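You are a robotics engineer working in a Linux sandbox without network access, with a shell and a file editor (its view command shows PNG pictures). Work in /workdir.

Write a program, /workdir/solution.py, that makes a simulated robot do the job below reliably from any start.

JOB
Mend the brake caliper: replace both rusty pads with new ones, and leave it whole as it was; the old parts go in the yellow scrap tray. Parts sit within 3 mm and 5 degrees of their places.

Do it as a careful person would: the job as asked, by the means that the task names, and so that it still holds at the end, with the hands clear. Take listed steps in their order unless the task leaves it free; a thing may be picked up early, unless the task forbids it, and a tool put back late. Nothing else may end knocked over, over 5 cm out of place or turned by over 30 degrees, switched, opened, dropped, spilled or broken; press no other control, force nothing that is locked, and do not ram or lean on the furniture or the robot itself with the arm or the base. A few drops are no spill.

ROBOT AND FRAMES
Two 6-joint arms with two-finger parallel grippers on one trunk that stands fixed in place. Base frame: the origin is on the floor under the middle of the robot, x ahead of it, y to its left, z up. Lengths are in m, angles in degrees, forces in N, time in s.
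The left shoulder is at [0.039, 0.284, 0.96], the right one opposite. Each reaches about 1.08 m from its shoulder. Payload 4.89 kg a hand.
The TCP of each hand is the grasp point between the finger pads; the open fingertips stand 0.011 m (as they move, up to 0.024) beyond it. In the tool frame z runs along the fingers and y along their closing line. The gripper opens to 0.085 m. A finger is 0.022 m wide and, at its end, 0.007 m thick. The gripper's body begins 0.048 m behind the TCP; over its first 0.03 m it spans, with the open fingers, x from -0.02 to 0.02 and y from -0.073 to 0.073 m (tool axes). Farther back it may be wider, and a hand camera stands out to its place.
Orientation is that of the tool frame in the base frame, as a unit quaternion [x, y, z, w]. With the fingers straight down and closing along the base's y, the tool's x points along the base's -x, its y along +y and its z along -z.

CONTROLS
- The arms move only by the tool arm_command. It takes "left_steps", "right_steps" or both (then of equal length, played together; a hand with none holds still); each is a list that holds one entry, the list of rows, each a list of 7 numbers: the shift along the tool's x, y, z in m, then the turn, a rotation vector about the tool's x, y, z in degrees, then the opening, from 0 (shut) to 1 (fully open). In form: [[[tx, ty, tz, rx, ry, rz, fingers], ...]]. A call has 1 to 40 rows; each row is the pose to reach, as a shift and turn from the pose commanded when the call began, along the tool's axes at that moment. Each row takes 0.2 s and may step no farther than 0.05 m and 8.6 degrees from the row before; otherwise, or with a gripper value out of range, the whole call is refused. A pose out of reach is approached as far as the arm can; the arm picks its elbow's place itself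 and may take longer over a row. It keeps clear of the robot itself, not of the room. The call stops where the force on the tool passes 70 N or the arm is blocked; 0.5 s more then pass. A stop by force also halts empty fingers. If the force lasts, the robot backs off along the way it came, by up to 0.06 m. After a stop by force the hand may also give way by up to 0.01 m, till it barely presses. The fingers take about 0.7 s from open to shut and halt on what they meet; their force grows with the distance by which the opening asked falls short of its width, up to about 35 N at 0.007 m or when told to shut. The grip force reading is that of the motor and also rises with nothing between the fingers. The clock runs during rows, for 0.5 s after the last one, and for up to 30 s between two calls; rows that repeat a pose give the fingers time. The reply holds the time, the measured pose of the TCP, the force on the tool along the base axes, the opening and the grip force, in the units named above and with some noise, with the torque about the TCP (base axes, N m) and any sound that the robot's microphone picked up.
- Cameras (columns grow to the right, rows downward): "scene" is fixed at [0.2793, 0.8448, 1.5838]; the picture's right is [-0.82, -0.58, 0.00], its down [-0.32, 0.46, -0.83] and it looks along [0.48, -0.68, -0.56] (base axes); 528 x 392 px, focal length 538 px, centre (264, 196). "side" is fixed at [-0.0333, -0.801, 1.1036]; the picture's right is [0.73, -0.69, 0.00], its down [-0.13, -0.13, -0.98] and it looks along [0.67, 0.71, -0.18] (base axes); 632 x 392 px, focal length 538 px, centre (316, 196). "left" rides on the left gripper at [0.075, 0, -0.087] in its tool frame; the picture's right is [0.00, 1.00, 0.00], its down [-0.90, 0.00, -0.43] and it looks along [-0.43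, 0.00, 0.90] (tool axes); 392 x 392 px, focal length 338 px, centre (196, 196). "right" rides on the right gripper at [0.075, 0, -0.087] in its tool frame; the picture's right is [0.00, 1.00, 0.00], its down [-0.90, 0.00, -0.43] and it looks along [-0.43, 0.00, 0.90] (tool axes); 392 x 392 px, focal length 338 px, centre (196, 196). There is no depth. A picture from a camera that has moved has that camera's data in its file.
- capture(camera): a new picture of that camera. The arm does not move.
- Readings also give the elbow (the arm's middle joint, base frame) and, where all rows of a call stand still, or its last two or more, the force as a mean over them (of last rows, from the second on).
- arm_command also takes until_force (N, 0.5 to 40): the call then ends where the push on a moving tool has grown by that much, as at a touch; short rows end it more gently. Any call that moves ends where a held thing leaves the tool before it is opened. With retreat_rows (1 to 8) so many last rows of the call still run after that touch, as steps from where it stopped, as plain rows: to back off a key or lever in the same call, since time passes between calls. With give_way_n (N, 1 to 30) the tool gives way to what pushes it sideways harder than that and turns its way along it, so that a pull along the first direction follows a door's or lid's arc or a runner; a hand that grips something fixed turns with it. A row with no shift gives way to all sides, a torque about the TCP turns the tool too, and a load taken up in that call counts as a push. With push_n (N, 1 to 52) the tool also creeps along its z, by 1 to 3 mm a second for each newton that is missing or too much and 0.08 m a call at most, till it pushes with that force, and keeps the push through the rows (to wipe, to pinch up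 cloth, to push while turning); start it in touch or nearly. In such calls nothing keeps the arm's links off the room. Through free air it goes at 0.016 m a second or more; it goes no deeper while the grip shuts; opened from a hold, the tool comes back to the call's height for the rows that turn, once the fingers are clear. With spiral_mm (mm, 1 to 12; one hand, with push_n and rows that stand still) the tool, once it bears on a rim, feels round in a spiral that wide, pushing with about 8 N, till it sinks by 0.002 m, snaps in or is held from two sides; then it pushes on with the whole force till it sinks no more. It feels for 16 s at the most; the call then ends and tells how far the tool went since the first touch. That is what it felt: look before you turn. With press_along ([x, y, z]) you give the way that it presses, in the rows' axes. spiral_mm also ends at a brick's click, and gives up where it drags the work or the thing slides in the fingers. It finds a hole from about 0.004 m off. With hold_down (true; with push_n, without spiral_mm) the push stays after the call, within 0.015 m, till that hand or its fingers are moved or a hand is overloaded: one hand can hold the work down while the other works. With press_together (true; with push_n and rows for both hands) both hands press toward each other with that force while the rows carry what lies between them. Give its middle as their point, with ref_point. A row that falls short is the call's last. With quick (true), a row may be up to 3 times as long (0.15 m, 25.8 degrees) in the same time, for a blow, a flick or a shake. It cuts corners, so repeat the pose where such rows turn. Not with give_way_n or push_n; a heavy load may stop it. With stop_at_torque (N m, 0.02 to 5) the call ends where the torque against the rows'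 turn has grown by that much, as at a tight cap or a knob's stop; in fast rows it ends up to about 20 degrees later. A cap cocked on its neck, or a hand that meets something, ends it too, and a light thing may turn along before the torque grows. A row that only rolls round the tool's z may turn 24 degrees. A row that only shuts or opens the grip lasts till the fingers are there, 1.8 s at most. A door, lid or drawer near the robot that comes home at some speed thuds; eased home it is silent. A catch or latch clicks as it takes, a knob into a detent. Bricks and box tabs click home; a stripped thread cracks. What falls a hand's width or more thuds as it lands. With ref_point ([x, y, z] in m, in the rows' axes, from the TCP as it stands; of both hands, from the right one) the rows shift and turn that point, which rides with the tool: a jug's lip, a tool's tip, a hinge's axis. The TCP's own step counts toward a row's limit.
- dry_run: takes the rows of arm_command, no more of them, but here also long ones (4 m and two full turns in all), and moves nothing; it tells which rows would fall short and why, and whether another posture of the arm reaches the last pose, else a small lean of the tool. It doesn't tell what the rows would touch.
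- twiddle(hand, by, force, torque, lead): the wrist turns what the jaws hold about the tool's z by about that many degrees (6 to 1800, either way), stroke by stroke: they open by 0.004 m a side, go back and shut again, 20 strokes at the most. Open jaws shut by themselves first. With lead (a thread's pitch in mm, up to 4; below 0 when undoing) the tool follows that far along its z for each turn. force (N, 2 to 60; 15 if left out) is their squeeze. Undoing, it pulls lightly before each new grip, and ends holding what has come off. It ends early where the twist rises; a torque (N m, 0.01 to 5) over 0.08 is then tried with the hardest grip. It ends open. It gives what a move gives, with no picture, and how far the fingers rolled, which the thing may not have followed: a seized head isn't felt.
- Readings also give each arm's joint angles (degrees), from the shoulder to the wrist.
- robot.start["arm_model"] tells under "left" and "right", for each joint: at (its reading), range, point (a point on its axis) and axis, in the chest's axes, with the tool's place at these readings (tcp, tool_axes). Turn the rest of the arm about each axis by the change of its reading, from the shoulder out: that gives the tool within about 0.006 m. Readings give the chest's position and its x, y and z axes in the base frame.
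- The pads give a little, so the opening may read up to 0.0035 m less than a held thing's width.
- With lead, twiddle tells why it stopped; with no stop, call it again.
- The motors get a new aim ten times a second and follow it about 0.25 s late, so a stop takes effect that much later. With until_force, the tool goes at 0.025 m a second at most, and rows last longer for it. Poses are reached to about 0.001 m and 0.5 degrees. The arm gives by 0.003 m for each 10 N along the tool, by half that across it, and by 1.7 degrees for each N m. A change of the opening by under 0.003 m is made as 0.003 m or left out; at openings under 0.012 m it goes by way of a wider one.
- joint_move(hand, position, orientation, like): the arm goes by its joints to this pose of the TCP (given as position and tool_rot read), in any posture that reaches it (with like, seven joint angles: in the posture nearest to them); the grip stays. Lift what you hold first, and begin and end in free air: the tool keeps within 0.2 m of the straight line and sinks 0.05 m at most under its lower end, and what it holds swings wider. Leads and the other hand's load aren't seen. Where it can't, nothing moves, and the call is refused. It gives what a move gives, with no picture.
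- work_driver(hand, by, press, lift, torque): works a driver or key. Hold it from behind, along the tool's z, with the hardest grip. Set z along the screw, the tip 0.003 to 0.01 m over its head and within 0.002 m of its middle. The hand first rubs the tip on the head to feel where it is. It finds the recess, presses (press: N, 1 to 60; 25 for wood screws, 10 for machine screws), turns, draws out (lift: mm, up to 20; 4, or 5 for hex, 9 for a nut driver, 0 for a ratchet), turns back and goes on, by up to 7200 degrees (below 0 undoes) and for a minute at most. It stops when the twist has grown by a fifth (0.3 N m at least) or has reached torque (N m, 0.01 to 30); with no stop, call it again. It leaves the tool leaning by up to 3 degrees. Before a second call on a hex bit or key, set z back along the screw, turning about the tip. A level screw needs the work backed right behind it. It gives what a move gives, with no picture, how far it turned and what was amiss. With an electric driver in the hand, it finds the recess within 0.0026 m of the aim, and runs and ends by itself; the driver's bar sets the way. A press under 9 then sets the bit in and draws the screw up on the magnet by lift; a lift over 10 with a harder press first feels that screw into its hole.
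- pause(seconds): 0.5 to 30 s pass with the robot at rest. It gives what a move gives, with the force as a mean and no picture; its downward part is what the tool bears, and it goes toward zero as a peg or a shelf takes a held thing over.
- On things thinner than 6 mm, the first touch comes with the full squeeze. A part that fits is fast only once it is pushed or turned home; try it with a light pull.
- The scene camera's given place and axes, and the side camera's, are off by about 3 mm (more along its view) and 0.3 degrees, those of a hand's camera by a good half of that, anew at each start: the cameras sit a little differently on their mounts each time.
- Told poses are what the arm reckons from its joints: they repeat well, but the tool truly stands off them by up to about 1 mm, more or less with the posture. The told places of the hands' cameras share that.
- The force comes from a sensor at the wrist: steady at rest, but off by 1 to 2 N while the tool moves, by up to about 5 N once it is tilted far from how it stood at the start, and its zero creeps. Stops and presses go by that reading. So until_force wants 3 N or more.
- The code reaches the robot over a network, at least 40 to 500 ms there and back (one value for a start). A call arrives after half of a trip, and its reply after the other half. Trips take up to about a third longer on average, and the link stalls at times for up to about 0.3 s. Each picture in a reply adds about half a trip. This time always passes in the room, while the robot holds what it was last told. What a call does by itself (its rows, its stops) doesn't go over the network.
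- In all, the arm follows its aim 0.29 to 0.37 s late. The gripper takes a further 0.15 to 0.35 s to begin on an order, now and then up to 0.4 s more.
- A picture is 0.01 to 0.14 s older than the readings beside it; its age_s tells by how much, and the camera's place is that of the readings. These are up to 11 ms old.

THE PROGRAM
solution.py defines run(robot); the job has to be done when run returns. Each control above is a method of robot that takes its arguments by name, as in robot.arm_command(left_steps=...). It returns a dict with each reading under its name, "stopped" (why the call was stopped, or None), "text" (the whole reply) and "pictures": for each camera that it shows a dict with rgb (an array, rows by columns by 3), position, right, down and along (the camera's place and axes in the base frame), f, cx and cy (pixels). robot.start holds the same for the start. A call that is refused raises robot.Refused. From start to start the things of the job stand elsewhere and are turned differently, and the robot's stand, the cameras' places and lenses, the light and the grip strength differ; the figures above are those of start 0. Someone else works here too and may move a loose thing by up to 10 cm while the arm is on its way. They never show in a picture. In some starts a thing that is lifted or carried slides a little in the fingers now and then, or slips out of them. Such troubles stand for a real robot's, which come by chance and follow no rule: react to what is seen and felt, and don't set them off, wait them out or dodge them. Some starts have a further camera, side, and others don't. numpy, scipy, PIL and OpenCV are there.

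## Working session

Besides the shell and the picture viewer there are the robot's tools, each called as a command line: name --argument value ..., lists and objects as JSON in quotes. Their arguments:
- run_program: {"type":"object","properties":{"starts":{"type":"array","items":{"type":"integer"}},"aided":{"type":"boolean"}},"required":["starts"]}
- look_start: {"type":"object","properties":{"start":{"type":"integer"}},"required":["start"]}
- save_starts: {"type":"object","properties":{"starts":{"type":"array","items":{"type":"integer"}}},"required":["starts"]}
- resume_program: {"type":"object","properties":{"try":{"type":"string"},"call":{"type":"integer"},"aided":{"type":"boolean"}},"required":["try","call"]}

Start 0 reads:
time_s: 0.0
left_position: [0.6049, 0.2002, 1.0156]
left_tool_rot: [-0.001, 1.0, 0.0, 0.001]
left_wrist_force: [0.0, 0.0, 0.0]
left_moment: [0.0, 0.0, 0.0]
left_finger_gap: 0.0852
left_grasp_force: 0.1
left_joint angles: [8.8, 13.2, 0.0, 94.1, 107.4, 90.0, 8.8]
left_elbow: [0.1548, 0.3981, 1.374]
right_position: [0.523, -0.2012, 1.0767]
right_tool_rot: [0.0, 1.0, 0.0, 0.0]
right_wrist_force: [0.0, 0.0, 0.0]
right_moment: [0.0, 0.0, 0.0]
right_finger_gap: 0.0852
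right_grasp_force: 0.0
right_joint angles: [10.1, 1.1, 0.0, 98.6, 99.7, 90.0, 10.1]
right_elbow: [0.067, -0.4117, 1.3852]
chest position: [-0.0001, -0.0001, 0.9601]
chest axes: [[1.0, 0.0, 0.0], [0.0, 1.0, 0.0], [0.0, 0.0, 1.0]]
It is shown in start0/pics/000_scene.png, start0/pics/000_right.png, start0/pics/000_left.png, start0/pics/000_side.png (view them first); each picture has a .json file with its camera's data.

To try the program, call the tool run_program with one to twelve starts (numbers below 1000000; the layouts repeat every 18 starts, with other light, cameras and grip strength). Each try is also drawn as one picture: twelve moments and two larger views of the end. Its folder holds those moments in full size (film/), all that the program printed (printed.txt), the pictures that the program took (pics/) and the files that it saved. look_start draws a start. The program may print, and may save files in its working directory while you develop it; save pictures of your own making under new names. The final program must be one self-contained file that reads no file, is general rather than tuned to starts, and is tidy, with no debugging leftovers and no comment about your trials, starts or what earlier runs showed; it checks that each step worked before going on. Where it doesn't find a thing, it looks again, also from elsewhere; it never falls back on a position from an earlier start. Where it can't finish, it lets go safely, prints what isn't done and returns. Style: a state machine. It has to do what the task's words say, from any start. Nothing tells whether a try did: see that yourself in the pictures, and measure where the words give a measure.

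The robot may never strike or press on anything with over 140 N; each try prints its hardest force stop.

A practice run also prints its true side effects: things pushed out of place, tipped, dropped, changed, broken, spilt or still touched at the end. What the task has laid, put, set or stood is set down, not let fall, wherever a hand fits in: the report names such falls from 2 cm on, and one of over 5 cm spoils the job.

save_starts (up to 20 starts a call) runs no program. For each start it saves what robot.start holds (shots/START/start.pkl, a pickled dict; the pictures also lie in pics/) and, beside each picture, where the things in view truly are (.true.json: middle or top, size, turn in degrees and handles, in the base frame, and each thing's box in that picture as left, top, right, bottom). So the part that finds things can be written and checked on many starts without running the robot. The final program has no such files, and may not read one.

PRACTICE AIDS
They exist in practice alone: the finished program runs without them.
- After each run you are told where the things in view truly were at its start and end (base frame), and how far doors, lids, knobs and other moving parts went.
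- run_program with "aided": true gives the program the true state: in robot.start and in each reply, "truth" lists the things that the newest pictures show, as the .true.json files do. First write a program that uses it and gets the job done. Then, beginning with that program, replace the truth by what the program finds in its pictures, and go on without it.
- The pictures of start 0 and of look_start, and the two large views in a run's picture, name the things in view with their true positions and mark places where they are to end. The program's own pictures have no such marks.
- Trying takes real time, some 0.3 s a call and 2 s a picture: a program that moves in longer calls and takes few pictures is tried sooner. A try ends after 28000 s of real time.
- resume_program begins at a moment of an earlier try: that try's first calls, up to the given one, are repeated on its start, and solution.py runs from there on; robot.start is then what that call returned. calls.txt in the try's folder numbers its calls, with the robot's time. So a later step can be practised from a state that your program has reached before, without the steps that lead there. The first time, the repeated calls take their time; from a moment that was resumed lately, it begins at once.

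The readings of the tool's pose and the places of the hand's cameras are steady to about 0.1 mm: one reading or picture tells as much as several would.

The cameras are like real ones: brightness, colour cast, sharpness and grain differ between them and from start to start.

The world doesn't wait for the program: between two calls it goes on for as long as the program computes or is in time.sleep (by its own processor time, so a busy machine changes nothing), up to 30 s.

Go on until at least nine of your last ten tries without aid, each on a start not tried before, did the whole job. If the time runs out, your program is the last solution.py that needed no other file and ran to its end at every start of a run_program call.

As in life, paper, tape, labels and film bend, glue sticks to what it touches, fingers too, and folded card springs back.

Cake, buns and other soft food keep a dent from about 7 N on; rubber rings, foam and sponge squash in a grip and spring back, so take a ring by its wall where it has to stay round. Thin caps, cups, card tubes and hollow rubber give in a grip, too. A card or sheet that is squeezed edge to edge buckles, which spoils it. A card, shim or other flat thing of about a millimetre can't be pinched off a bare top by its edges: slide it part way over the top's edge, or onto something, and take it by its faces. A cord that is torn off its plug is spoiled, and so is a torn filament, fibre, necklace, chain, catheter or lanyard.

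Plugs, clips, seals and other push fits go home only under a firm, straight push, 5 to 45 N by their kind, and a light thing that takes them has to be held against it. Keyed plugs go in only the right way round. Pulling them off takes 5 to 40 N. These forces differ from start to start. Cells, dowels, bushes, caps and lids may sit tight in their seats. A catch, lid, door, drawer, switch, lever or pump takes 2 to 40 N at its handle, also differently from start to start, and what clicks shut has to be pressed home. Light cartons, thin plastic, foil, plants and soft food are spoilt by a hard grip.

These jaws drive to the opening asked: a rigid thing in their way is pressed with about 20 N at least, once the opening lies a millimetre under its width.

```bash
cd /workdir; ls -laR . | head -50; cat start0/pics/*.json; nproc; python3 -V; pip list 2>/dev/null
```

```text
.:
total 16
drwxr-xr-x  4 agent agent 4096 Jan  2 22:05 .
drwxr-xr-x 22 root  root  4096 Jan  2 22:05 ..
drwxr-xr-x  2 agent agent 4096 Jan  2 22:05 pics
drwxr-xr-x  3 agent agent 4096 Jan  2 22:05 start0

./pics:
total 8
drwxr-xr-x 2 agent agent 4096 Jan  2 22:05 .
drwxr-xr-x 4 agent agent 4096 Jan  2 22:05 ..

./start0:
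total 12
drwxr-xr-x 3 agent agent 4096 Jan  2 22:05 .
drwxr-xr-x 4 agent agent 4096 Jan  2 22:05 ..
drwxr-xr-x 2 agent agent 4096 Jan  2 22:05 pics

./start0/pics:
total 1136
drwxr-xr-x 2 agent agent   4096 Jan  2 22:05 .
drwxr-xr-x 3 agent agent   4096 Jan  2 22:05 ..
-rw-r--r-- 1 agent agent    190 Jan  1  1970 000_left.json
-rw-r--r-- 1 agent agent 206557 Jan  1  1970 000_left.png
-rw-r--r-- 1 agent agent    196 Jan  1  1970 000_right.json
-rw-r--r-- 1 agent agent 232988 Jan  1  1970 000_right.png
-rw-r--r-- 1 agent agent    198 Jan  1  1970 000_scene.json
-rw-r--r-- 1 agent agent 289404 Jan  1  1970 000_scene.png
-rw-r--r-- 1 agent agent    198 Jan  1  1970 000_side.json
-rw-r--r-- 1 agent agent 404984 Jan  1  1970 000_side.png
{"position": [0.5301, 0.2012, 1.1034], "right": [-0.0002, 1.0, -0.0], "down": [0.9012, 0.0003, 0.4334], "along": [0.4334, 0.0, -0.9012], "f": 338.0, "cx": 196.0, "cy": 196.0, "age_s": 0.043}{"position": [0.4481, -0.2015, 1.1636], "right": [0.0009, 1.0, 0.0008], "down": [0.9021, -0.0011, 0.4315], "along": [0.4315, 0.0003, -0.9021], "f": 338.0, "cx": 196.0, "cy": 196.0, "age_s": 0.046}{"position": [0.2793, 0.8448, 1.5838], "right": [-0.8176, -0.5758, 0.0], "down": [-0.3214, 0.4563, -0.8297], "along": [0.4778, -0.6784, -0.5581], "f": 538.5, "cx": 264.0, "cy": 196.0, "age_s": 0.04}{"position": [-0.0333, -0.801, 1.1036], "right": [0.7273, -0.6864, 0.0], "down": [-0.1262, -0.1337, -0.983], "along": [0.6747, 0.7149, -0.1838], "f": 538.5, "cx": 316.0, "cy": 196.0, "age_s": 0.026}2
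Python 3.13.15
```

View /workdir/start0/pics/000_scene.png

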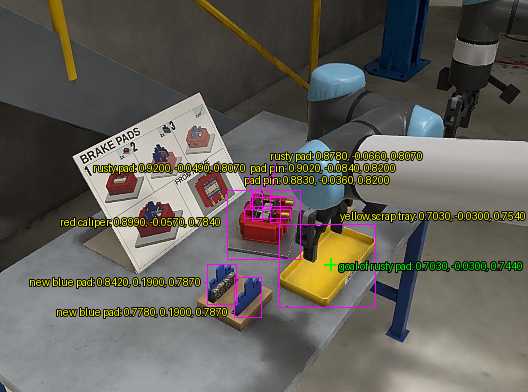

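View /workdir/start0/pics/000_right.png

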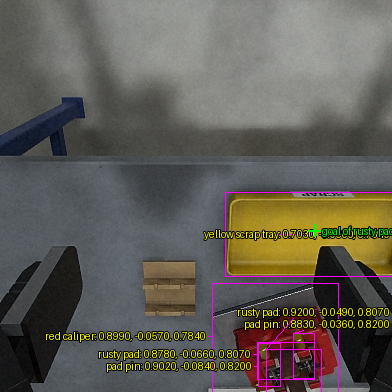

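View /workdir/start0/pics/000_left.png

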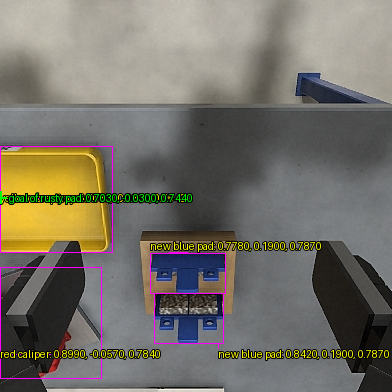

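View /workdir/start0/pics/000_side.png

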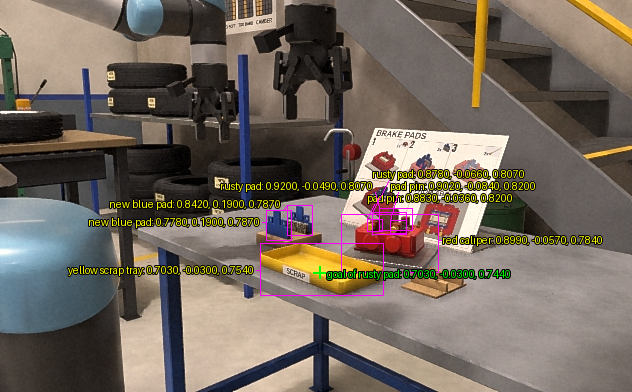

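save_starts --starts '[0,1,2,3,4,5,6,7,8,9,10,11,12,13,14,15,16,17]'

```text
shots/0: start.pkl, pics/000_scene.true.json, pics/000_right.true.json, pics/000_left.true.json, pics/000_side.true.json
shots/1: start.pkl, pics/000_scene.true.json, pics/000_right.true.json, pics/000_left.true.json, pics/000_side.true.json
shots/2: start.pkl, pics/000_scene.true.json, pics/000_right.true.json, pics/000_left.true.json, pics/000_side.true.json
shots/3: start.pkl, pics/000_scene.true.json, pics/000_right.true.json, pics/000_left.true.json, pics/000_side.true.json
shots/4: start.pkl, pics/000_scene.true.json, pics/000_right.true.json, pics/000_left.true.json, pics/000_side.true.json
shots/5: start.pkl, pics/000_scene.true.json, pics/000_right.true.json, pics/000_left.true.json, pics/000_side.true.json
shots/6: start.pkl, pics/000_scene.true.json, pics/000_right.true.json, pics/000_left.true.json, pics/000_side.true.json
shots/7: start.pkl, pics/000_scene.true.json, pics/000_right.true.json, pics/000_left.true.json, pics/000_side.true.json
shots/8: start.pkl, pics/000_scene.true.json, pics/000_right.true.json, pics/000_left.true.json, pics/000_side.true.json
shots/9: start.pkl, pics/000_scene.true.json, pics/000_right.true.json, pics/000_left.true.json, pics/000_side.true.json
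shots/10: start.pkl, pics/000_scene.true.json, pics/000_right.true.json, pics/000_left.true.json, pics/000_side.true.json
shots/11: start.pkl, pics/000_scene.true.json, pics/000_right.true.json, pics/000_left.true.json, pics/000_side.true.json
shots/12: start.pkl, pics/000_scene.true.json, pics/000_right.true.json, pics/000_left.true.json, pics/000_side.true.json
shots/13: start.pkl, pics/000_scene.true.json, pics/000_right.true.json, pics/000_left.true.json, pics/000_side.true.json
shots/14: start.pkl, pics/000_scene.true.json, pics/000_right.true.json, pics/000_left.true.json, pics/000_side.true.json
shots/15: start.pkl, pics/000_scene.true.json, pics/000_right.true.json, pics/000_left.true.json, pics/000_side.true.json
shots/16: start.pkl, pics/000_scene.true.json, pics/000_right.true.json, pics/000_left.true.json, pics/000_side.true.json
shots/17: start.pkl, pics/000_scene.true.json, pics/000_right.true.json, pics/000_left.true.json, pics/000_side.true.json
```

```bash
cd /workdir; python3 -c "
import numpy, scipy, PIL, cv2
print(numpy.__version__, scipy.__version__, PIL.__version__, cv2.__version__)
import importlib
for m in ['matplotlib','torch','sklearn','skimage','numba','mujoco']:
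    try: importlib.import_module(m); print(m,'ok')
    except Exception as e: print(m,'no')
"; which gcc cc; free -g
```

```text
2.3.5 1.16.1 12.3.0 4.12.0
matplotlib no
torch no
sklearn no
skimage no
numba no
mujoco ok
               total        used        free      shared  buff/cache   available
Mem:               3           0           3           0           0           3
Swap:              0           0           0which: no gcc in (/usr/local/sbin:/usr/local/bin:/usr/sbin:/usr/bin:/sbin:/bin)
which: no cc in (/usr/local/sbin:/usr/local/bin:/usr/sbin:/usr/bin:/sbin:/bin)
```

```bash
cd /workdir; ls shots/0/pics; cat shots/0/pics/000_scene.true.json; echo; python3 -c "
import pickle
s=pickle.load(open('shots/0/start.pkl','rb'))
for k,v in s.items():
    if k=='pictures':
        for c,p in v.items(): print(c,{a:(b if a!='rgb' else b.shape) for a,b in p.items()})
    else: print(k,':',v)
"
```

```text
000_left.json
000_left.png
000_left.true.json
000_right.json
000_right.png
000_right.true.json
000_scene.json
000_scene.png
000_scene.true.json
000_side.json
000_side.png
000_side.true.json
{"time_s": 0.0, "things": [{"name": "red caliper", "centre": [0.899, -0.057, 0.784], "size": [0.19, 0.15, 0.089], "yaw": -68.0, "tilt": 0, "foot_top_z": [0.74, 0.829], "box": [227, 190, 300, 259]}, {"name": "new blue pad", "centre": [0.842, 0.19, 0.787], "size": [0.086, 0.015, 0.082], "yaw": -90.0, "tilt": 0, "foot_top_z": [0.746, 0.828], "box": [207, 264, 236, 304]}, {"name": "new blue pad", "centre": [0.778, 0.19, 0.787], "size": [0.086, 0.015, 0.082], "yaw": 90.0, "tilt": 0, "foot_top_z": [0.746, 0.828], "box": [234, 277, 261, 317]}, {"name": "pad pin", "centre": [0.883, -0.036, 0.82], "size": [0.014, 0.014, 0.112], "yaw": -68.0, "tilt": 90, "foot_top_z": [0.813, 0.827], "box":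 [244, 209, 290, 218]}, {"name": "pad pin", "centre": [0.902, -0.084, 0.82], "size": [0.014, 0.014, 0.112], "yaw": -68.0, "tilt": 90, "foot_top_z": [0.813, 0.827], "box": [250, 197, 294, 206]}, {"name": "rusty pad", "centre": [0.92, -0.049, 0.807], "size": [0.086, 0.008, 0.082], "yaw": -68.0, "tilt": 0, "foot_top_z": [0.766, 0.848], "box": [252, 193, 262, 220]}, {"name": "rusty pad", "centre": [0.878, -0.066, 0.807], "size": [0.086, 0.008, 0.082], "yaw": 112.0, "tilt": 0, "foot_top_z": [0.766, 0.848], "box": [270, 196, 280, 222]}, {"name": "scrap", "top": [0.703, -0.03, 0.744], "size": [0.244, 0.119], "yaw": -90.0}, {"name": "yellow scrap tray", "centre": [0.703, -0.03, 0.754], "size": [0.25, 0.125, 0.028], "yaw": -90.0, "tilt": 0, "foot_top_z": [0.74, 0.768], "box": [279, 224, 375, 307]}]}
stopped : None
text : time_s: 0.0
left_position: [0.6049, 0.2002, 1.0156]
left_tool_rot: [-0.001, 1.0, 0.0, 0.001]
left_wrist_force: [0.0, 0.0, 0.0]
left_moment: [0.0, 0.0, 0.0]
left_finger_gap: 0.0852
left_grasp_force: 0.1
left_joint angles: [8.8, 13.2, 0.0, 94.1, 107.4, 90.0, 8.8]
left_elbow: [0.1548, 0.3981, 1.374]
right_position: [0.523, -0.2012, 1.0767]
right_tool_rot: [0.0, 1.0, 0.0, 0.0]
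right_wrist_force: [0.0, 0.0, 0.0]
right_moment: [0.0, 0.0, 0.0]
right_finger_gap: 0.0852
right_grasp_force: 0.0
right_joint angles: [10.1, 1.1, 0.0, 98.6, 99.7, 90.0, 10.1]
right_elbow: [0.067, -0.4117, 1.3852]
chest position: [-0.0001, -0.0001, 0.9601]
chest axes: [[1.0, 0.0, 0.0], [0.0, 1.0, 0.0], [0.0, 0.0, 1.0]]
time_s : 0.0
left_position : [0.6049, 0.2002, 1.0156]
left_tool_rot : [-0.001, 1.0, 0.0, 0.001]
left_wrist_force : [0.0, 0.0, 0.0]
left_moment : [0.0, 0.0, 0.0]
left_finger_gap : 0.0852
left_grasp_force : 0.1
left_joint angles : [8.8, 13.2, 0.0, 94.1, 107.4, 90.0, 8.8]
left_elbow : [0.1548, 0.3981, 1.374]
right_position : [0.523, -0.2012, 1.0767]
right_tool_rot : [0.0, 1.0, 0.0, 0.0]
right_wrist_force : [0.0, 0.0, 0.0]
right_moment : [0.0, 0.0, 0.0]
right_finger_gap : 0.0852
right_grasp_force : 0.0
right_joint angles : [10.1, 1.1, 0.0, 98.6, 99.7, 90.0, 10.1]
right_elbow : [0.067, -0.4117, 1.3852]
chest position : [-0.0001, -0.0001, 0.9601]
chest axes : [[1.0, 0.0, 0.0], [0.0, 1.0, 0.0], [0.0, 0.0, 1.0]]
scene {'position': array([0.2793, 0.8448, 1.5838]), 'right': array([-0.8176, -0.5758,  0.    ]), 'down': array([-0.3214,  0.4563, -0.8297]), 'along': array([ 0.4778, -0.6784, -0.5581]), 'f': 538.5, 'cx': 264.0, 'cy': 196.0, 'age_s': 0.04, 'rgb': (392, 528, 3)}
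right {'position': array([ 0.4481, -0.2015,  1.1636]), 'right': array([9.e-04, 1.e+00, 8.e-04]), 'down': array([ 0.9021, -0.0011,  0.4315]), 'along': array([ 4.315e-01,  3.000e-04, -9.021e-01]), 'f': 338.0, 'cx': 196.0, 'cy': 196.0, 'age_s': 0.046, 'rgb': (392, 392, 3)}
left {'position': array([0.5301, 0.2012, 1.1034]), 'right': array([-2.e-04,  1.e+00, -0.e+00]), 'down': array([9.012e-01, 3.000e-04, 4.334e-01]), 'along': array([ 0.4334,  0.    , -0.9012]), 'f': 338.0, 'cx': 196.0, 'cy': 196.0, 'age_s': 0.043, 'rgb': (392, 392, 3)}
side {'position': array([-0.0333, -0.801 ,  1.1036]), 'right': array([ 0.7273, -0.6864,  0.    ]), 'down': array([-0.1262, -0.1337, -0.983 ]), 'along': array([ 0.6747,  0.7149, -0.1838]), 'f': 538.5, 'cx': 316.0, 'cy': 196.0, 'age_s': 0.026, 'rgb': (392, 632, 3)}
arm_model : {'left': {'at': [8.79, 13.21, 0.0, 94.05, 107.37, 90.01, 8.84], 'range': [[-170.0, 170.0], [-95.0, 112.0], [0.0, 0.0], [2.0, 164.0], [-66.0, 273.0], [-170.0, 170.0], [-175.0, 175.0]], 'point': [[0.06, 0.42, 0.0], [0.0389, 0.2836, 0.0], [0.0389, 0.2836, 0.0], [0.1549, 0.3982, 0.4138], [0.5249, 0.3411, 0.2974], [0.5055, 0.2156, 0.2974], [0.6045, 0.2003, 0.1976]], 'axis': [[0.0, 0.0, -1.0], [0.1527, 0.9883, 0.0], [0.0, 0.0, 0.0], [0.1527, 0.9883, 0.0], [-0.1527, -0.9883, 0.0], [0.9883, -0.1527, 0.002], [-0.002, 0.0001, 1.0]], 'slides': [False, False, False, False, False, False, False], 'tcp': [0.6048, 0.2002, 0.0556], 'tool_axes': [[-1.0, -0.001, -0.002], [-0.001, 1.0, -0.0001], [0.002, -0.0001, -1.0]]}, 'right': {'at': [10.1, 1.08, 0.0, 98.65, 99.72, 89.95, 10.1], 'range': [[-170.0, 170.0], [-95.0, 112.0], [0.0, 0.0], [2.0, 164.0], [-66.0, 273.0], [-170.0, 170.0], [-175.0, 175.0]], 'point': [[0.06, -0.42, 0.0], [0.0358, -0.2841, 0.0], [0.0358, -0.2841, 0.0], [0.0666, -0.4117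, 0.4249], [0.447, -0.3439, 0.3587], [0.4247, -0.2189, 0.3587], [0.5232, -0.2013, 0.2587]], 'axis': [[0.0, 0.0, 1.0], [-0.1754, 0.9845, 0.0], [0.0, 0.0, 0.0], [-0.1754, 0.9845, 0.0], [0.1754, -0.9845, 0.0], [-0.9845, -0.1754, 0.0], [-0.0002, 0.0008, -1.0]], 'slides': [False, False, False, False, False, False, False], 'tcp': [0.5231, -0.2012, 0.1167], 'tool_axes': [[-1.0, 0.0001, 0.0002], [0.0001, 1.0, 0.0008], [-0.0002, 0.0008, -1.0]]}}
```

```bash
cd /workdir; mkdir -p dev; cat > dev/sheet.py <<'E'
import pickle,cv2,numpy as np
for cam in ['scene','side','left','right']:
    ims=[]
    for i in range(18):
        s=pickle.load(open(f'shots/{i}/start.pkl','rb'))
        p=s['pictures'].get(cam)
        im=np.zeros((392,528 if cam in('scene','side') else 392,3),np.uint8)
        if p is not None: im=cv2.resize(np.array(p['rgb'])[:,:,::-1],im.shape[1::-1])
        im=im.copy(); cv2.putText(im,str(i),(5,25),0,0.9,(0,255,0),2)
        ims.append(im)
    for h in range(2):
        cv2.imwrite(f'dev/sheet_{cam}{h}.png',np.vstack([np.hstack(ims[h*9+r*3:h*9+r*3+3]) for r in range(3)]))
E
python3 dev/sheet.py
```

```text
(no output)
```

View /workdir/dev/sheet_scene0.png

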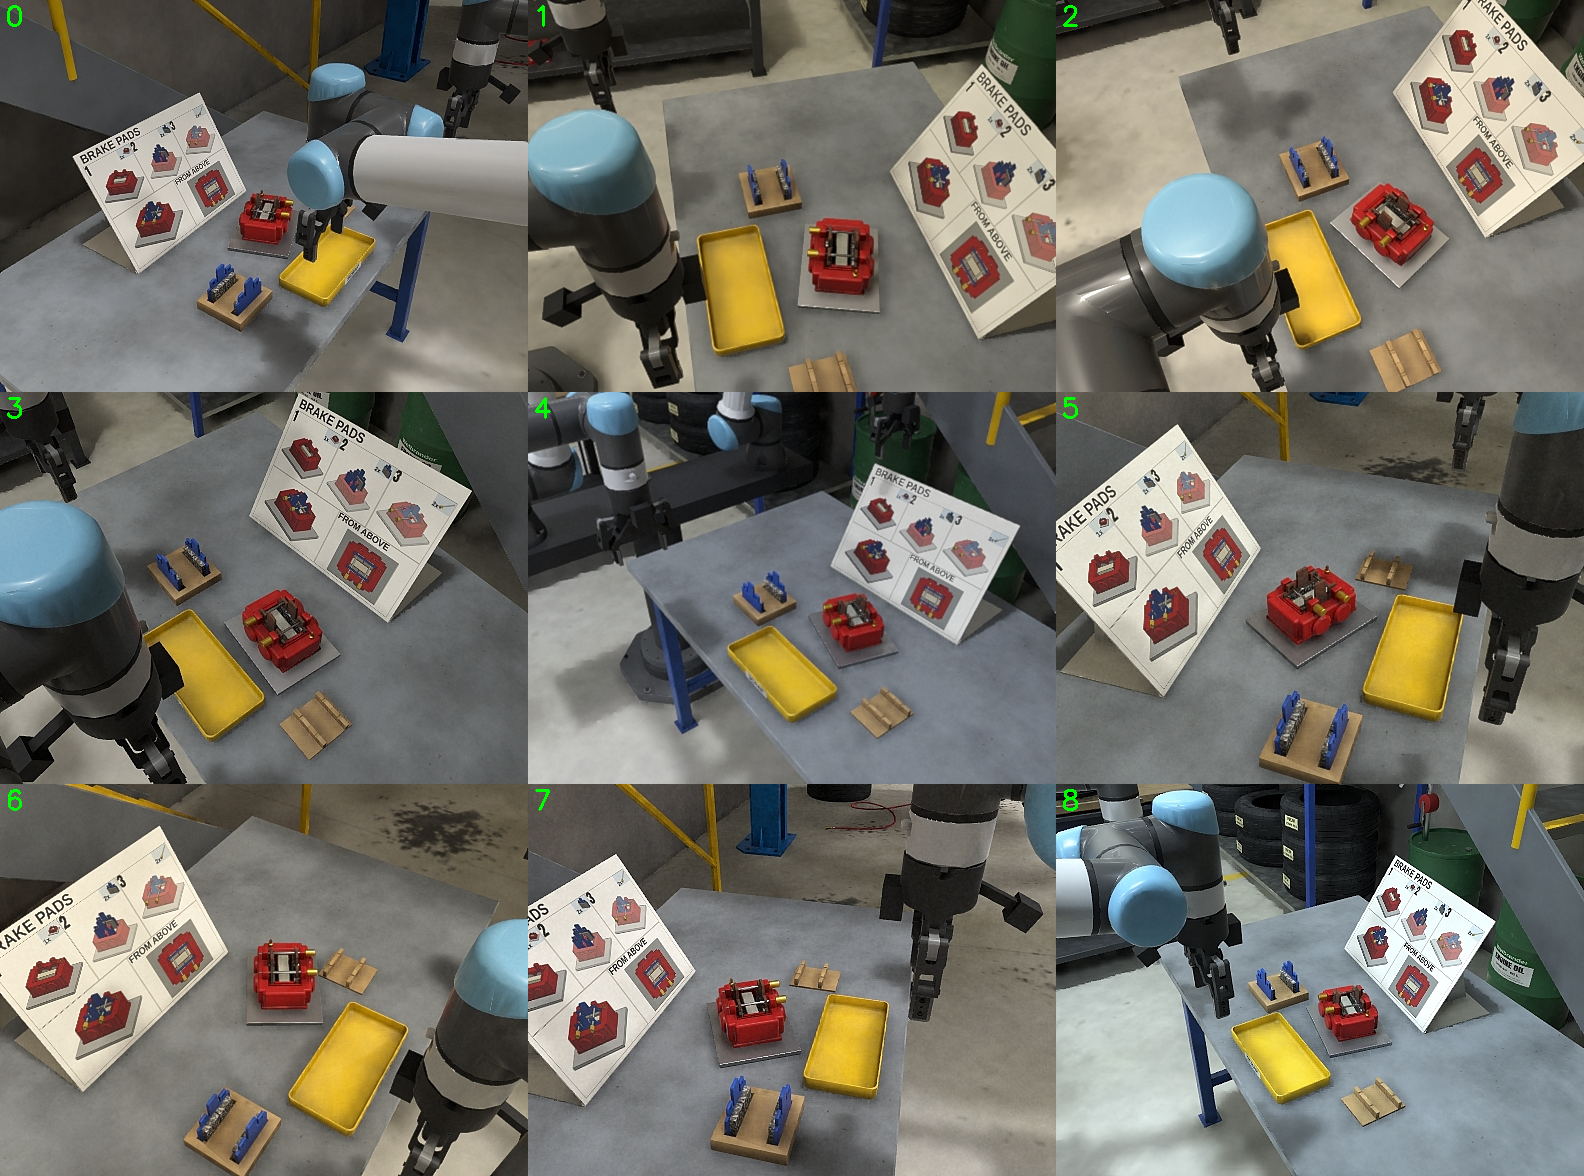

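View /workdir/dev/sheet_scene1.png

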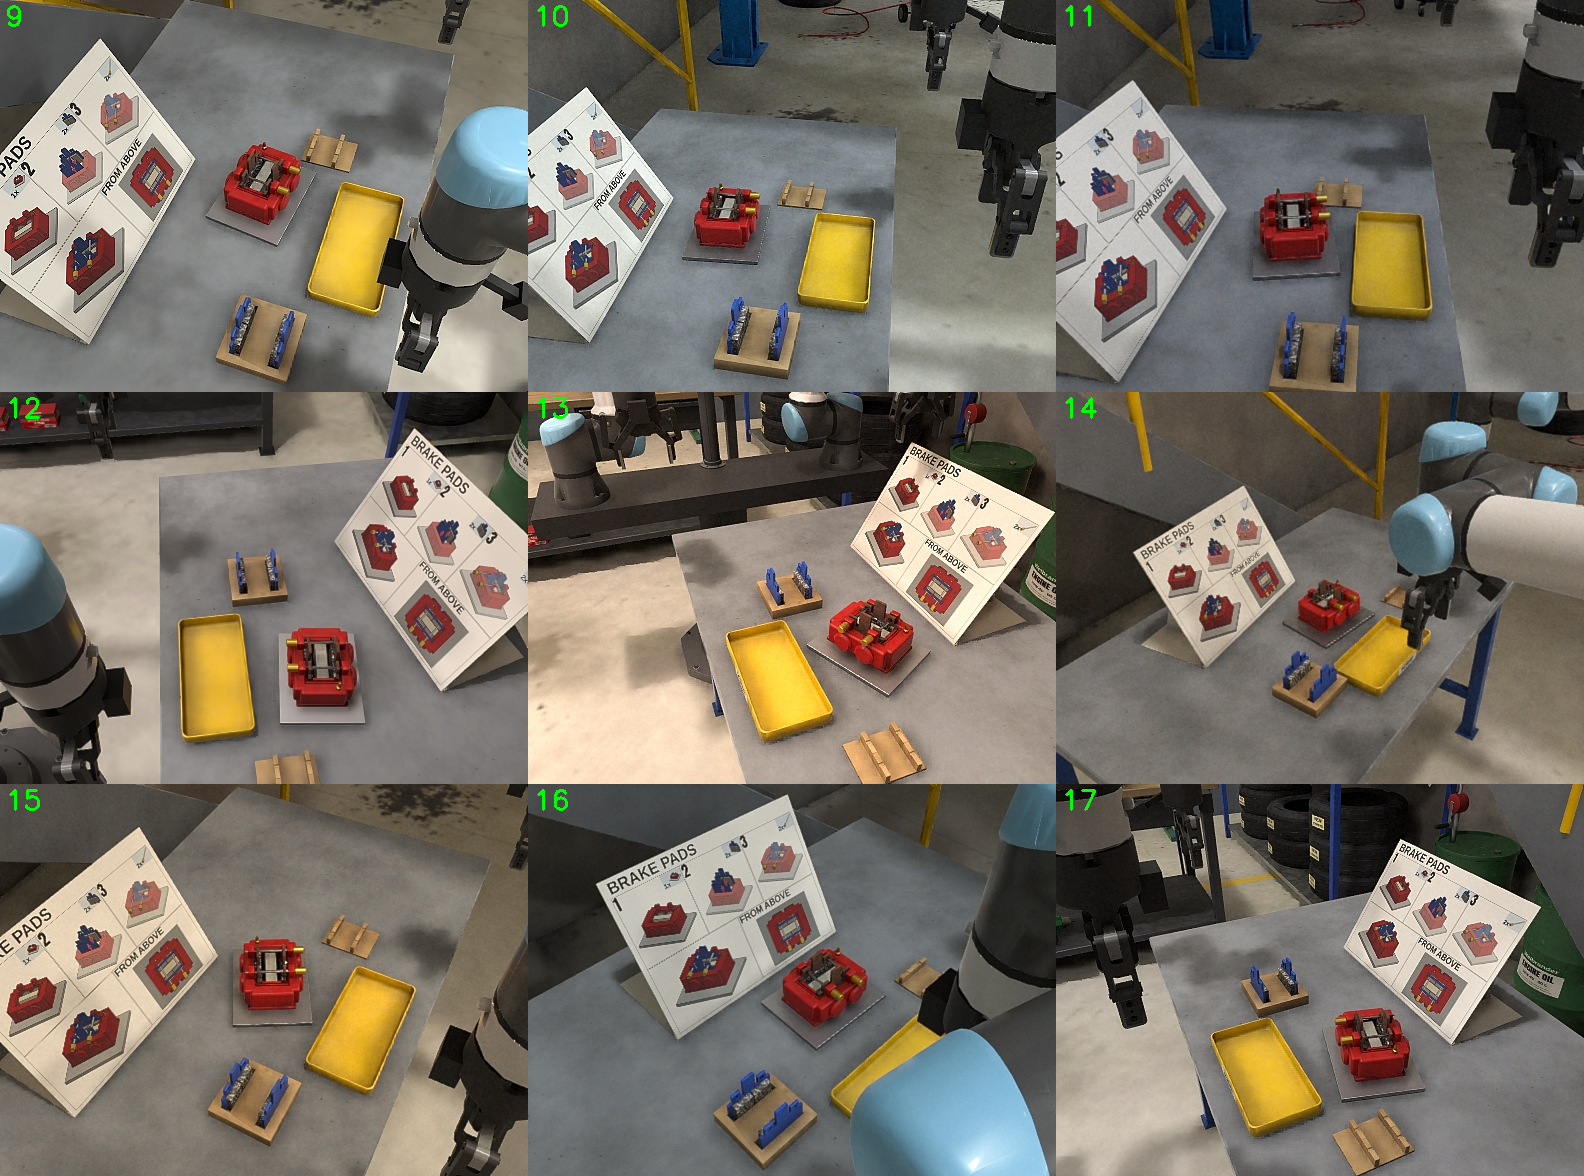

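```bash
cd /workdir; python3 -c "
import json,pickle,glob
for i in range(18):
    s=pickle.load(open(f'shots/{i}/start.pkl','rb'))
    print(i,list(s['pictures']),s['left_position'],s['right_position'],s['chest position'],[ (p['f'],p['rgb'].shape[:2]) for p in s['pictures'].values()])
    T={}
    for f in glob.glob(f'shots/{i}/pics/*.true.json'):
        for t in json.load(open(f))['things']:
            T[(t['name'],tuple(t.get('centre',t.get('top'))))]=t
    for k,t in sorted(T.items()):
        if k[0]!='scrap': print('    ',k[0][:9],k[1],t['size'],t['yaw'],t.get('foot_top_z'))
"
```

```text
0 ['scene', 'right', 'left', 'side'] [0.6049, 0.2002, 1.0156] [0.523, -0.2012, 1.0767] [-0.0001, -0.0001, 0.9601] [(538.5, (392, 528)), (338.0, (392, 392)), (338.0, (392, 392)), (538.5, (392, 632))]
     new blue  (0.778, 0.19, 0.787) [0.086, 0.015, 0.082] 90.0 [0.746, 0.828]
     new blue  (0.842, 0.19, 0.787) [0.086, 0.015, 0.082] -90.0 [0.746, 0.828]
     pad pin (0.883, -0.036, 0.82) [0.014, 0.014, 0.112] -68.0 [0.813, 0.827]
     pad pin (0.902, -0.084, 0.82) [0.014, 0.014, 0.112] -68.0 [0.813, 0.827]
     red calip (0.899, -0.057, 0.784) [0.19, 0.15, 0.089] -68.0 [0.74, 0.829]
     rusty pad (0.878, -0.066, 0.807) [0.086, 0.008, 0.082] 112.0 [0.766, 0.848]
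     rusty pad (0.92, -0.049, 0.807) [0.086, 0.008, 0.082] -68.0 [0.766, 0.848]
     yellow sc (0.703, -0.03, 0.754) [0.25, 0.125, 0.028] -90.0 [0.74, 0.768]
1 ['scene', 'right', 'left', 'side'] [0.5422, 0.1434, 1.0213] [0.6113, -0.3476, 1.0404] [0.0, -0.0001, 0.9601] [(491.8, (392, 528)), (338.0, (392, 392)), (338.0, (392, 392)), (538.5, (392, 632))]
     new blue  (0.778, 0.09, 0.787) [0.086, 0.015, 0.082] 90.0 [0.746, 0.828]
     new blue  (0.842, 0.09, 0.787) [0.086, 0.015, 0.082] -90.0 [0.746, 0.828]
     pad pin (0.888, -0.151, 0.82) [0.014, 0.014, 0.112] -109.0 [0.813, 0.827]
     pad pin (0.905, -0.102, 0.82) [0.014, 0.014, 0.112] -109.0 [0.813, 0.827]
     red calip (0.903, -0.129, 0.784) [0.19, 0.15, 0.089] -109.0 [0.74, 0.829]
     rusty pad (0.882, -0.122, 0.807) [0.086, 0.008, 0.082] 71.0 [0.766, 0.848]
     rusty pad (0.924, -0.137, 0.807) [0.086, 0.008, 0.082] -109.0 [0.766, 0.848]
     yellow sc (0.703, -0.13, 0.754) [0.25, 0.125, 0.028] -90.0 [0.74, 0.768]
2 ['scene', 'right', 'left', 'side'] [0.7116, 0.3185, 1.0122] [0.5917, -0.226, 1.0361] [0.0, 0.0001, 0.96] [(462.2, (392, 528)), (338.0, (392, 392)), (338.0, (392, 392)), (538.5, (392, 632))]
     new blue  (0.778, 0.14, 0.787) [0.086, 0.015, 0.082] 90.0 [0.746, 0.828]
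     new blue  (0.842, 0.14, 0.787) [0.086, 0.015, 0.082] -90.0 [0.746, 0.828]
     pad pin (0.88, -0.033, 0.82) [0.014, 0.014, 0.112] -69.0 [0.813, 0.827]
     pad pin (0.898, -0.082, 0.82) [0.014, 0.014, 0.112] -69.0 [0.813, 0.827]
     red calip (0.896, -0.055, 0.784) [0.19, 0.15, 0.089] -69.0 [0.74, 0.829]
     rusty pad (0.874, -0.063, 0.807) [0.086, 0.008, 0.082] 111.0 [0.766, 0.848]
     rusty pad (0.917, -0.047, 0.807) [0.086, 0.008, 0.082] -69.0 [0.766, 0.848]
     yellow sc (0.703, -0.08, 0.754) [0.25, 0.125, 0.028] -90.0 [0.74, 0.768]
3 ['scene', 'right', 'left', 'side'] [0.6519, 0.2102, 1.0475] [0.5418, -0.2804, 1.0959] [0.0001, 0.0001, 0.96] [(489.9, (392, 528)), (338.0, (392, 392)), (338.0, (392, 392)), (538.5, (392, 632))]
     new blue  (0.778, 0.14, 0.787) [0.086, 0.015, 0.082] 90.0 [0.746, 0.828]
     new blue  (0.842, 0.14, 0.787) [0.086, 0.015, 0.082] -90.0 [0.746, 0.828]
     pad pin (0.862, -0.142, 0.82) [0.014, 0.014, 0.112] -94.0 [0.813, 0.827]
     pad pin (0.866, -0.09, 0.82) [0.014, 0.014, 0.112] -94.0 [0.813, 0.827]
     red calip (0.871, -0.117, 0.784) [0.19, 0.15, 0.089] -94.0 [0.74, 0.829]
     rusty pad (0.849, -0.115, 0.807) [0.086, 0.008, 0.082] 86.0 [0.766, 0.848]
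     rusty pad (0.894, -0.118, 0.807) [0.086, 0.008, 0.082] -94.0 [0.766, 0.848]
     yellow sc (0.703, -0.08, 0.754) [0.25, 0.125, 0.028] -90.0 [0.74, 0.768]
4 ['scene', 'right', 'left', 'side'] [0.6773, 0.3993, 1.067] [0.6764, -0.2784, 1.0319] [0.0001, -0.0, 0.96] [(538.5, (392, 528)), (338.0, (392, 392)), (338.0, (392, 392)), (538.5, (392, 632))]
     brake pad (0.831, 0.365, 0.873) [0.42, 0.193, 0.265] 5.0 [0.74, 1.005]
     new blue  (0.66, -0.022, 0.787) [0.086, 0.015, 0.082] 180.0 [0.746, 0.828]
     new blue  (0.66, 0.042, 0.787) [0.086, 0.015, 0.082] 0.0 [0.746, 0.828]
     pad pin (0.847, 0.116, 0.82) [0.014, 0.014, 0.112] -17.0 [0.813, 0.827]
     pad pin (0.897, 0.101, 0.82) [0.014, 0.014, 0.112] -17.0 [0.813, 0.827]
     red calip (0.874, 0.115, 0.784) [0.19, 0.15, 0.089] -17.0 [0.74, 0.829]
     rusty pad (0.867, 0.094, 0.807) [0.086, 0.008, 0.082] 163.0 [0.766, 0.848]
     rusty pad (0.881, 0.137, 0.807) [0.086, 0.008, 0.082] -17.0 [0.766, 0.848]
     yellow sc (0.88, -0.097, 0.754) [0.25, 0.125, 0.028] 0.0 [0.74, 0.768]
5 ['scene', 'right', 'left', 'side'] [0.6, 0.1309, 1.012] [0.6962, -0.3372, 1.0248] [0.0, -0.0, 0.96] [(538.5, (392, 528)), (338.0, (392, 392)), (338.0, (392, 392)), (498.0, (392, 632))]
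     new blue  (0.778, 0.09, 0.787) [0.086, 0.015, 0.082] 90.0 [0.746, 0.828]
     new blue  (0.842, 0.09, 0.787) [0.086, 0.015, 0.082] -90.0 [0.746, 0.828]
     pad pin (0.881, -0.177, 0.82) [0.014, 0.014, 0.112] -120.0 [0.813, 0.827]
     pad pin (0.907, -0.132, 0.82) [0.014, 0.014, 0.112] -120.0 [0.813, 0.827]
     red calip (0.901, -0.158, 0.784) [0.19, 0.15, 0.089] -120.0 [0.74, 0.829]
     rusty pad (0.881, -0.147, 0.807) [0.086, 0.008, 0.082] 60.0 [0.766, 0.848]
     rusty pad (0.92, -0.17, 0.807) [0.086, 0.008, 0.082] -120.0 [0.766, 0.848]
     yellow sc (0.703, -0.13, 0.754) [0.25, 0.125, 0.028] -90.0 [0.74, 0.768]
6 ['scene', 'right', 'left', 'side'] [0.543, 0.1387, 1.0292] [0.5306, -0.3591, 1.004] [-0.0001, -0.0002, 0.9598] [(520.6, (392, 528)), (338.0, (392, 392)), (338.0, (392, 392)), (538.5, (392, 632))]
     new blue  (0.778, 0.14, 0.787) [0.086, 0.015, 0.082] 90.0 [0.746, 0.828]
     new blue  (0.842, 0.14, 0.787) [0.086, 0.015, 0.082] -90.0 [0.746, 0.828]
     pad pin (0.884, -0.161, 0.82) [0.014, 0.014, 0.112] -57.0 [0.813, 0.827]
     pad pin (0.912, -0.205, 0.82) [0.014, 0.014, 0.112] -57.0 [0.813, 0.827]
     red calip (0.904, -0.179, 0.784) [0.19, 0.15, 0.089] -57.0 [0.74, 0.829]
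     rusty pad (0.885, -0.191, 0.807) [0.086, 0.008, 0.082] 123.0 [0.766, 0.848]
     rusty pad (0.923, -0.167, 0.807) [0.086, 0.008, 0.082] -57.0 [0.766, 0.848]
     yellow sc (0.703, -0.08, 0.754) [0.25, 0.125, 0.028] -90.0 [0.74, 0.768]
7 ['scene', 'right', 'left', 'side'] [0.6089, 0.1592, 1.0523] [0.5305, -0.3067, 1.0478] [-0.0, -0.0, 0.9598] [(501.0, (392, 528)), (338.0, (392, 392)), (338.0, (392, 392)), (538.5, (392, 632))]
     new blue  (0.778, 0.14, 0.787) [0.086, 0.015, 0.082] 90.0 [0.746, 0.828]
     new blue  (0.842, 0.14, 0.787) [0.086, 0.015, 0.082] -90.0 [0.746, 0.828]
     pad pin (0.878, -0.067, 0.82) [0.014, 0.014, 0.112] -61.0 [0.813, 0.827]
     pad pin (0.902, -0.113, 0.82) [0.014, 0.014, 0.112] -61.0 [0.813, 0.827]
     red calip (0.896, -0.087, 0.784) [0.19, 0.15, 0.089] -61.0 [0.74, 0.829]
     rusty pad (0.877, -0.098, 0.807) [0.086, 0.008, 0.082] 119.0 [0.766, 0.848]
     rusty pad (0.916, -0.076, 0.807) [0.086, 0.008, 0.082] -61.0 [0.766, 0.848]
     yellow sc (0.703, -0.08, 0.754) [0.25, 0.125, 0.028] -90.0 [0.74, 0.768]
8 ['scene', 'right', 'left', 'side'] [0.5338, 0.1714, 1.0725] [0.5303, -0.2759, 1.0696] [0.0, -0.0, 0.96] [(538.5, (392, 528)), (338.0, (392, 392)), (338.0, (392, 392)), (538.5, (392, 632))]
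     new blue  (0.778, 0.09, 0.787) [0.086, 0.015, 0.082] 90.0 [0.746, 0.828]
     new blue  (0.842, 0.09, 0.787) [0.086, 0.015, 0.082] -90.0 [0.746, 0.828]
     pad pin (0.883, -0.131, 0.82) [0.014, 0.014, 0.112] -103.0 [0.813, 0.827]
     pad pin (0.894, -0.08, 0.82) [0.014, 0.014, 0.112] -103.0 [0.813, 0.827]
     red calip (0.895, -0.107, 0.784) [0.19, 0.15, 0.089] -103.0 [0.74, 0.829]
     rusty pad (0.873, -0.102, 0.807) [0.086, 0.008, 0.082] 77.0 [0.766, 0.848]
     rusty pad (0.917, -0.112, 0.807) [0.086, 0.008, 0.082] -103.0 [0.766, 0.848]
     yellow sc (0.703, -0.13, 0.754) [0.25, 0.125, 0.028] -90.0 [0.74, 0.768]
9 ['scene', 'right', 'left', 'side'] [0.6207, 0.2159, 1.0231] [0.6559, -0.2724, 1.0787] [-0.0, -0.0002, 0.96] [(538.5, (392, 528)), (338.0, (392, 392)), (338.0, (392, 392)), (538.5, (392, 632))]
     new blue  (0.778, 0.19, 0.787) [0.086, 0.015, 0.082] 90.0 [0.746, 0.828]
     new blue  (0.842, 0.19, 0.787) [0.086, 0.015, 0.082] -90.0 [0.746, 0.828]
     pad pin (0.895, -0.115, 0.82) [0.014, 0.014, 0.112] -97.0 [0.813, 0.827]
     pad pin (0.901, -0.063, 0.82) [0.014, 0.014, 0.112] -97.0 [0.813, 0.827]
     red calip (0.905, -0.09, 0.784) [0.19, 0.15, 0.089] -97.0 [0.74, 0.829]
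     rusty pad (0.883, -0.087, 0.807) [0.086, 0.008, 0.082] 83.0 [0.766, 0.848]
     rusty pad (0.927, -0.093, 0.807) [0.086, 0.008, 0.082] -97.0 [0.766, 0.848]
     yellow sc (0.703, -0.03, 0.754) [0.25, 0.125, 0.028] -90.0 [0.74, 0.768]
10 ['scene', 'right', 'left', 'side'] [0.5294, 0.1845, 1.1039] [0.5656, -0.3101, 1.0644] [0.0001, 0.0001, 0.96] [(522.3, (392, 528)), (338.0, (392, 392)), (338.0, (392, 392)), (538.5, (392, 632))]
     new blue  (0.778, 0.09, 0.787) [0.086, 0.015, 0.082] 90.0 [0.746, 0.828]
     new blue  (0.842, 0.09, 0.787) [0.086, 0.015, 0.082] -90.0 [0.746, 0.828]
     pad pin (0.93, -0.161, 0.82) [0.014, 0.014, 0.112] -85.0 [0.813, 0.827]
     pad pin (0.934, -0.213, 0.82) [0.014, 0.014, 0.112] -85.0 [0.813, 0.827]
     red calip (0.939, -0.186, 0.784) [0.19, 0.15, 0.089] -85.0 [0.74, 0.829]
     rusty pad (0.917, -0.188, 0.807) [0.086, 0.008, 0.082] 95.0 [0.766, 0.848]
     rusty pad (0.962, -0.184, 0.807) [0.086, 0.008, 0.082] -85.0 [0.766, 0.848]
     yellow sc (0.703, -0.13, 0.754) [0.25, 0.125, 0.028] -90.0 [0.74, 0.768]
11 ['scene', 'right', 'left', 'side'] [0.6022, 0.3288, 1.0799] [0.6241, -0.2909, 1.0953] [0.0, 0.0, 0.9601] [(537.7, (392, 528)), (338.0, (392, 392)), (338.0, (392, 392)), (538.5, (392, 632))]
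     new blue  (0.778, 0.24, 0.787) [0.086, 0.015, 0.082] 90.0 [0.746, 0.828]
     new blue  (0.842, 0.24, 0.787) [0.086, 0.015, 0.082] -90.0 [0.746, 0.828]
     pad pin (0.867, -0.004, 0.82) [0.014, 0.014, 0.112] -80.0 [0.813, 0.827]
     pad pin (0.876, -0.055, 0.82) [0.014, 0.014, 0.112] -80.0 [0.813, 0.827]
     red calip (0.878, -0.029, 0.784) [0.19, 0.15, 0.089] -80.0 [0.74, 0.829]
     rusty pad (0.856, -0.032, 0.807) [0.086, 0.008, 0.082] 100.0 [0.766, 0.848]
     rusty pad (0.901, -0.025, 0.807) [0.086, 0.008, 0.082] -80.0 [0.766, 0.848]
12 ['scene', 'right', 'left', 'side'] [0.5569, 0.2577, 1.0508] [0.5795, -0.3233, 1.0509] [0.0002, -0.0002, 0.9601] [(513.7, (392, 528)), (338.0, (392, 392)), (338.0, (392, 392)), (538.5, (392, 632))]
     new blue  (0.778, 0.14, 0.787) [0.086, 0.015, 0.082] 90.0 [0.746, 0.828]
     new blue  (0.842, 0.14, 0.787) [0.086, 0.015, 0.082] -90.0 [0.746, 0.828]
     pad pin (0.886, -0.131, 0.82) [0.014, 0.014, 0.112] -98.0 [0.813, 0.827]
     pad pin (0.893, -0.08, 0.82) [0.014, 0.014, 0.112] -98.0 [0.813, 0.827]
     red calip (0.897, -0.107, 0.784) [0.19, 0.15, 0.089] -98.0 [0.74, 0.829]
     rusty pad (0.875, -0.104, 0.807) [0.086, 0.008, 0.082] 82.0 [0.766, 0.848]
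     rusty pad (0.919, -0.11, 0.807) [0.086, 0.008, 0.082] -98.0 [0.766, 0.848]
     yellow sc (0.703, -0.08, 0.754) [0.25, 0.125, 0.028] -90.0 [0.74, 0.768]
13 ['scene', 'right', 'left', 'side'] [0.5828, 0.3442, 1.0541] [0.5094, -0.2339, 1.0432] [0.0, -0.0, 0.9599] [(439.9, (392, 528)), (338.0, (392, 392)), (338.0, (392, 392)), (538.5, (392, 632))]
     brake pad (0.707, 0.35, 0.873) [0.42, 0.193, 0.265] 3.0 [0.74, 1.005]
     new blue  (0.66, -0.022, 0.787) [0.086, 0.015, 0.082] 180.0 [0.746, 0.828]
     new blue  (0.66, 0.042, 0.787) [0.086, 0.015, 0.082] 0.0 [0.746, 0.828]
     pad pin (0.853, 0.08, 0.82) [0.014, 0.014, 0.112] 27.0 [0.813, 0.827]
     pad pin (0.899, 0.104, 0.82) [0.014, 0.014, 0.112] 27.0 [0.813, 0.827]
     red calip (0.873, 0.098, 0.784) [0.19, 0.15, 0.089] 27.0 [0.74, 0.829]
     rusty pad (0.863, 0.118, 0.807) [0.086, 0.008, 0.082] 27.0 [0.766, 0.848]
     rusty pad (0.883, 0.078, 0.807) [0.086, 0.008, 0.082] -153.0 [0.766, 0.848]
14 ['scene', 'right', 'left', 'side'] [0.5401, 0.1506, 1.0637] [0.6991, -0.3596, 1.0447] [0.0, 0.0001, 0.9599] [(538.5, (392, 528)), (338.0, (392, 392)), (338.0, (392, 392)), (538.5, (392, 632))]
     new blue  (0.778, 0.09, 0.787) [0.086, 0.015, 0.082] 90.0 [0.746, 0.828]
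     new blue  (0.842, 0.09, 0.787) [0.086, 0.015, 0.082] -90.0 [0.746, 0.828]
     pad pin (0.914, -0.175, 0.82) [0.014, 0.014, 0.112] -98.0 [0.813, 0.827]
     pad pin (0.921, -0.124, 0.82) [0.014, 0.014, 0.112] -98.0 [0.813, 0.827]
     red calip (0.924, -0.15, 0.784) [0.19, 0.15, 0.089] -98.0 [0.74, 0.829]
     rusty pad (0.902, -0.147, 0.807) [0.086, 0.008, 0.082] 82.0 [0.766, 0.848]
     rusty pad (0.947, -0.153, 0.807) [0.086, 0.008, 0.082] -98.0 [0.766, 0.848]
     yellow sc (0.738, -0.098, 0.754) [0.25, 0.125, 0.028] -91.0 [0.74, 0.768]
15 ['scene', 'right', 'left', 'side'] [0.5306, 0.1804, 1.1053] [0.5641, -0.3515, 1.0603] [0.0001, -0.0, 0.9601] [(538.5, (392, 528)), (338.0, (392, 392)), (338.0, (392, 392)), (538.5, (392, 632))]
     new blue  (0.778, 0.09, 0.787) [0.086, 0.015, 0.082] 90.0 [0.746, 0.828]
     new blue  (0.842, 0.09, 0.787) [0.086, 0.015, 0.082] -90.0 [0.746, 0.828]
     pad pin (0.882, -0.125, 0.82) [0.014, 0.014, 0.112] -61.0 [0.813, 0.827]
     pad pin (0.908, -0.17, 0.82) [0.014, 0.014, 0.112] -61.0 [0.813, 0.827]
     red calip (0.901, -0.144, 0.784) [0.19, 0.15, 0.089] -61.0 [0.74, 0.829]
     rusty pad (0.882, -0.155, 0.807) [0.086, 0.008, 0.082] 119.0 [0.766, 0.848]
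     rusty pad (0.921, -0.133, 0.807) [0.086, 0.008, 0.082] -61.0 [0.766, 0.848]
     yellow sc (0.703, -0.13, 0.754) [0.25, 0.125, 0.028] -90.0 [0.74, 0.768]
16 ['scene', 'right', 'left', 'side'] [0.5418, 0.1438, 1.1111] [0.68, -0.385, 1.0476] [0.0002, 0.0001, 0.9601] [(538.5, (392, 528)), (338.0, (392, 392)), (338.0, (392, 392)), (538.5, (392, 632))]
     new blue  (0.778, 0.14, 0.787) [0.086, 0.015, 0.082] 90.0 [0.746, 0.828]
     new blue  (0.842, 0.14, 0.787) [0.086, 0.015, 0.082] -90.0 [0.746, 0.828]
     pad pin (0.913, -0.139, 0.82) [0.014, 0.014, 0.112] -91.0 [0.813, 0.827]
     pad pin (0.914, -0.087, 0.82) [0.014, 0.014, 0.112] -91.0 [0.813, 0.827]
     red calip (0.921, -0.113, 0.784) [0.19, 0.15, 0.089] -91.0 [0.74, 0.829]
     rusty pad (0.898, -0.112, 0.807) [0.086, 0.008, 0.082] 89.0 [0.766, 0.848]
     rusty pad (0.943, -0.113, 0.807) [0.086, 0.008, 0.082] -91.0 [0.766, 0.848]
     yellow sc (0.703, -0.08, 0.754) [0.25, 0.125, 0.028] -90.0 [0.74, 0.768]
17 ['scene', 'right', 'left', 'side'] [0.7021, 0.3367, 1.0331] [0.524, -0.198, 1.0969] [-0.0003, -0.0, 0.9599] [(476.7, (392, 528)), (338.0, (392, 392)), (338.0, (392, 392)), (538.5, (392, 632))]
     new blue  (0.778, 0.19, 0.787) [0.086, 0.015, 0.082] 90.0 [0.746, 0.828]
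     new blue  (0.842, 0.19, 0.787) [0.086, 0.015, 0.082] -90.0 [0.746, 0.828]
     pad pin (0.886, -0.099, 0.82) [0.014, 0.014, 0.112] -106.0 [0.813, 0.827]
     pad pin (0.9, -0.049, 0.82) [0.014, 0.014, 0.112] -106.0 [0.813, 0.827]
     red calip (0.9, -0.076, 0.784) [0.19, 0.15, 0.089] -106.0 [0.74, 0.829]
     rusty pad (0.879, -0.07, 0.807) [0.086, 0.008, 0.082] 74.0 [0.766, 0.848]
     rusty pad (0.922, -0.082, 0.807) [0.086, 0.008, 0.082] -106.0 [0.766, 0.848]
     yellow sc (0.703, -0.03, 0.754) [0.25, 0.125, 0.028] -90.0 [0.74, 0.768]
```

```bash
cd /workdir; python3 -c "
import cv2,numpy as np
a=cv2.imread('shots/16/pics/000_scene.png')[0:270,60:400]
b=cv2.imread('shots/13/pics/000_scene.png')[40:310,188:528]
cv2.imwrite('dev/v.png',cv2.resize(np.hstack([a,b]),None,fx=2.8,fy=2.8,interpolation=cv2.INTER_CUBIC))
"
```

```text
(no output)
```

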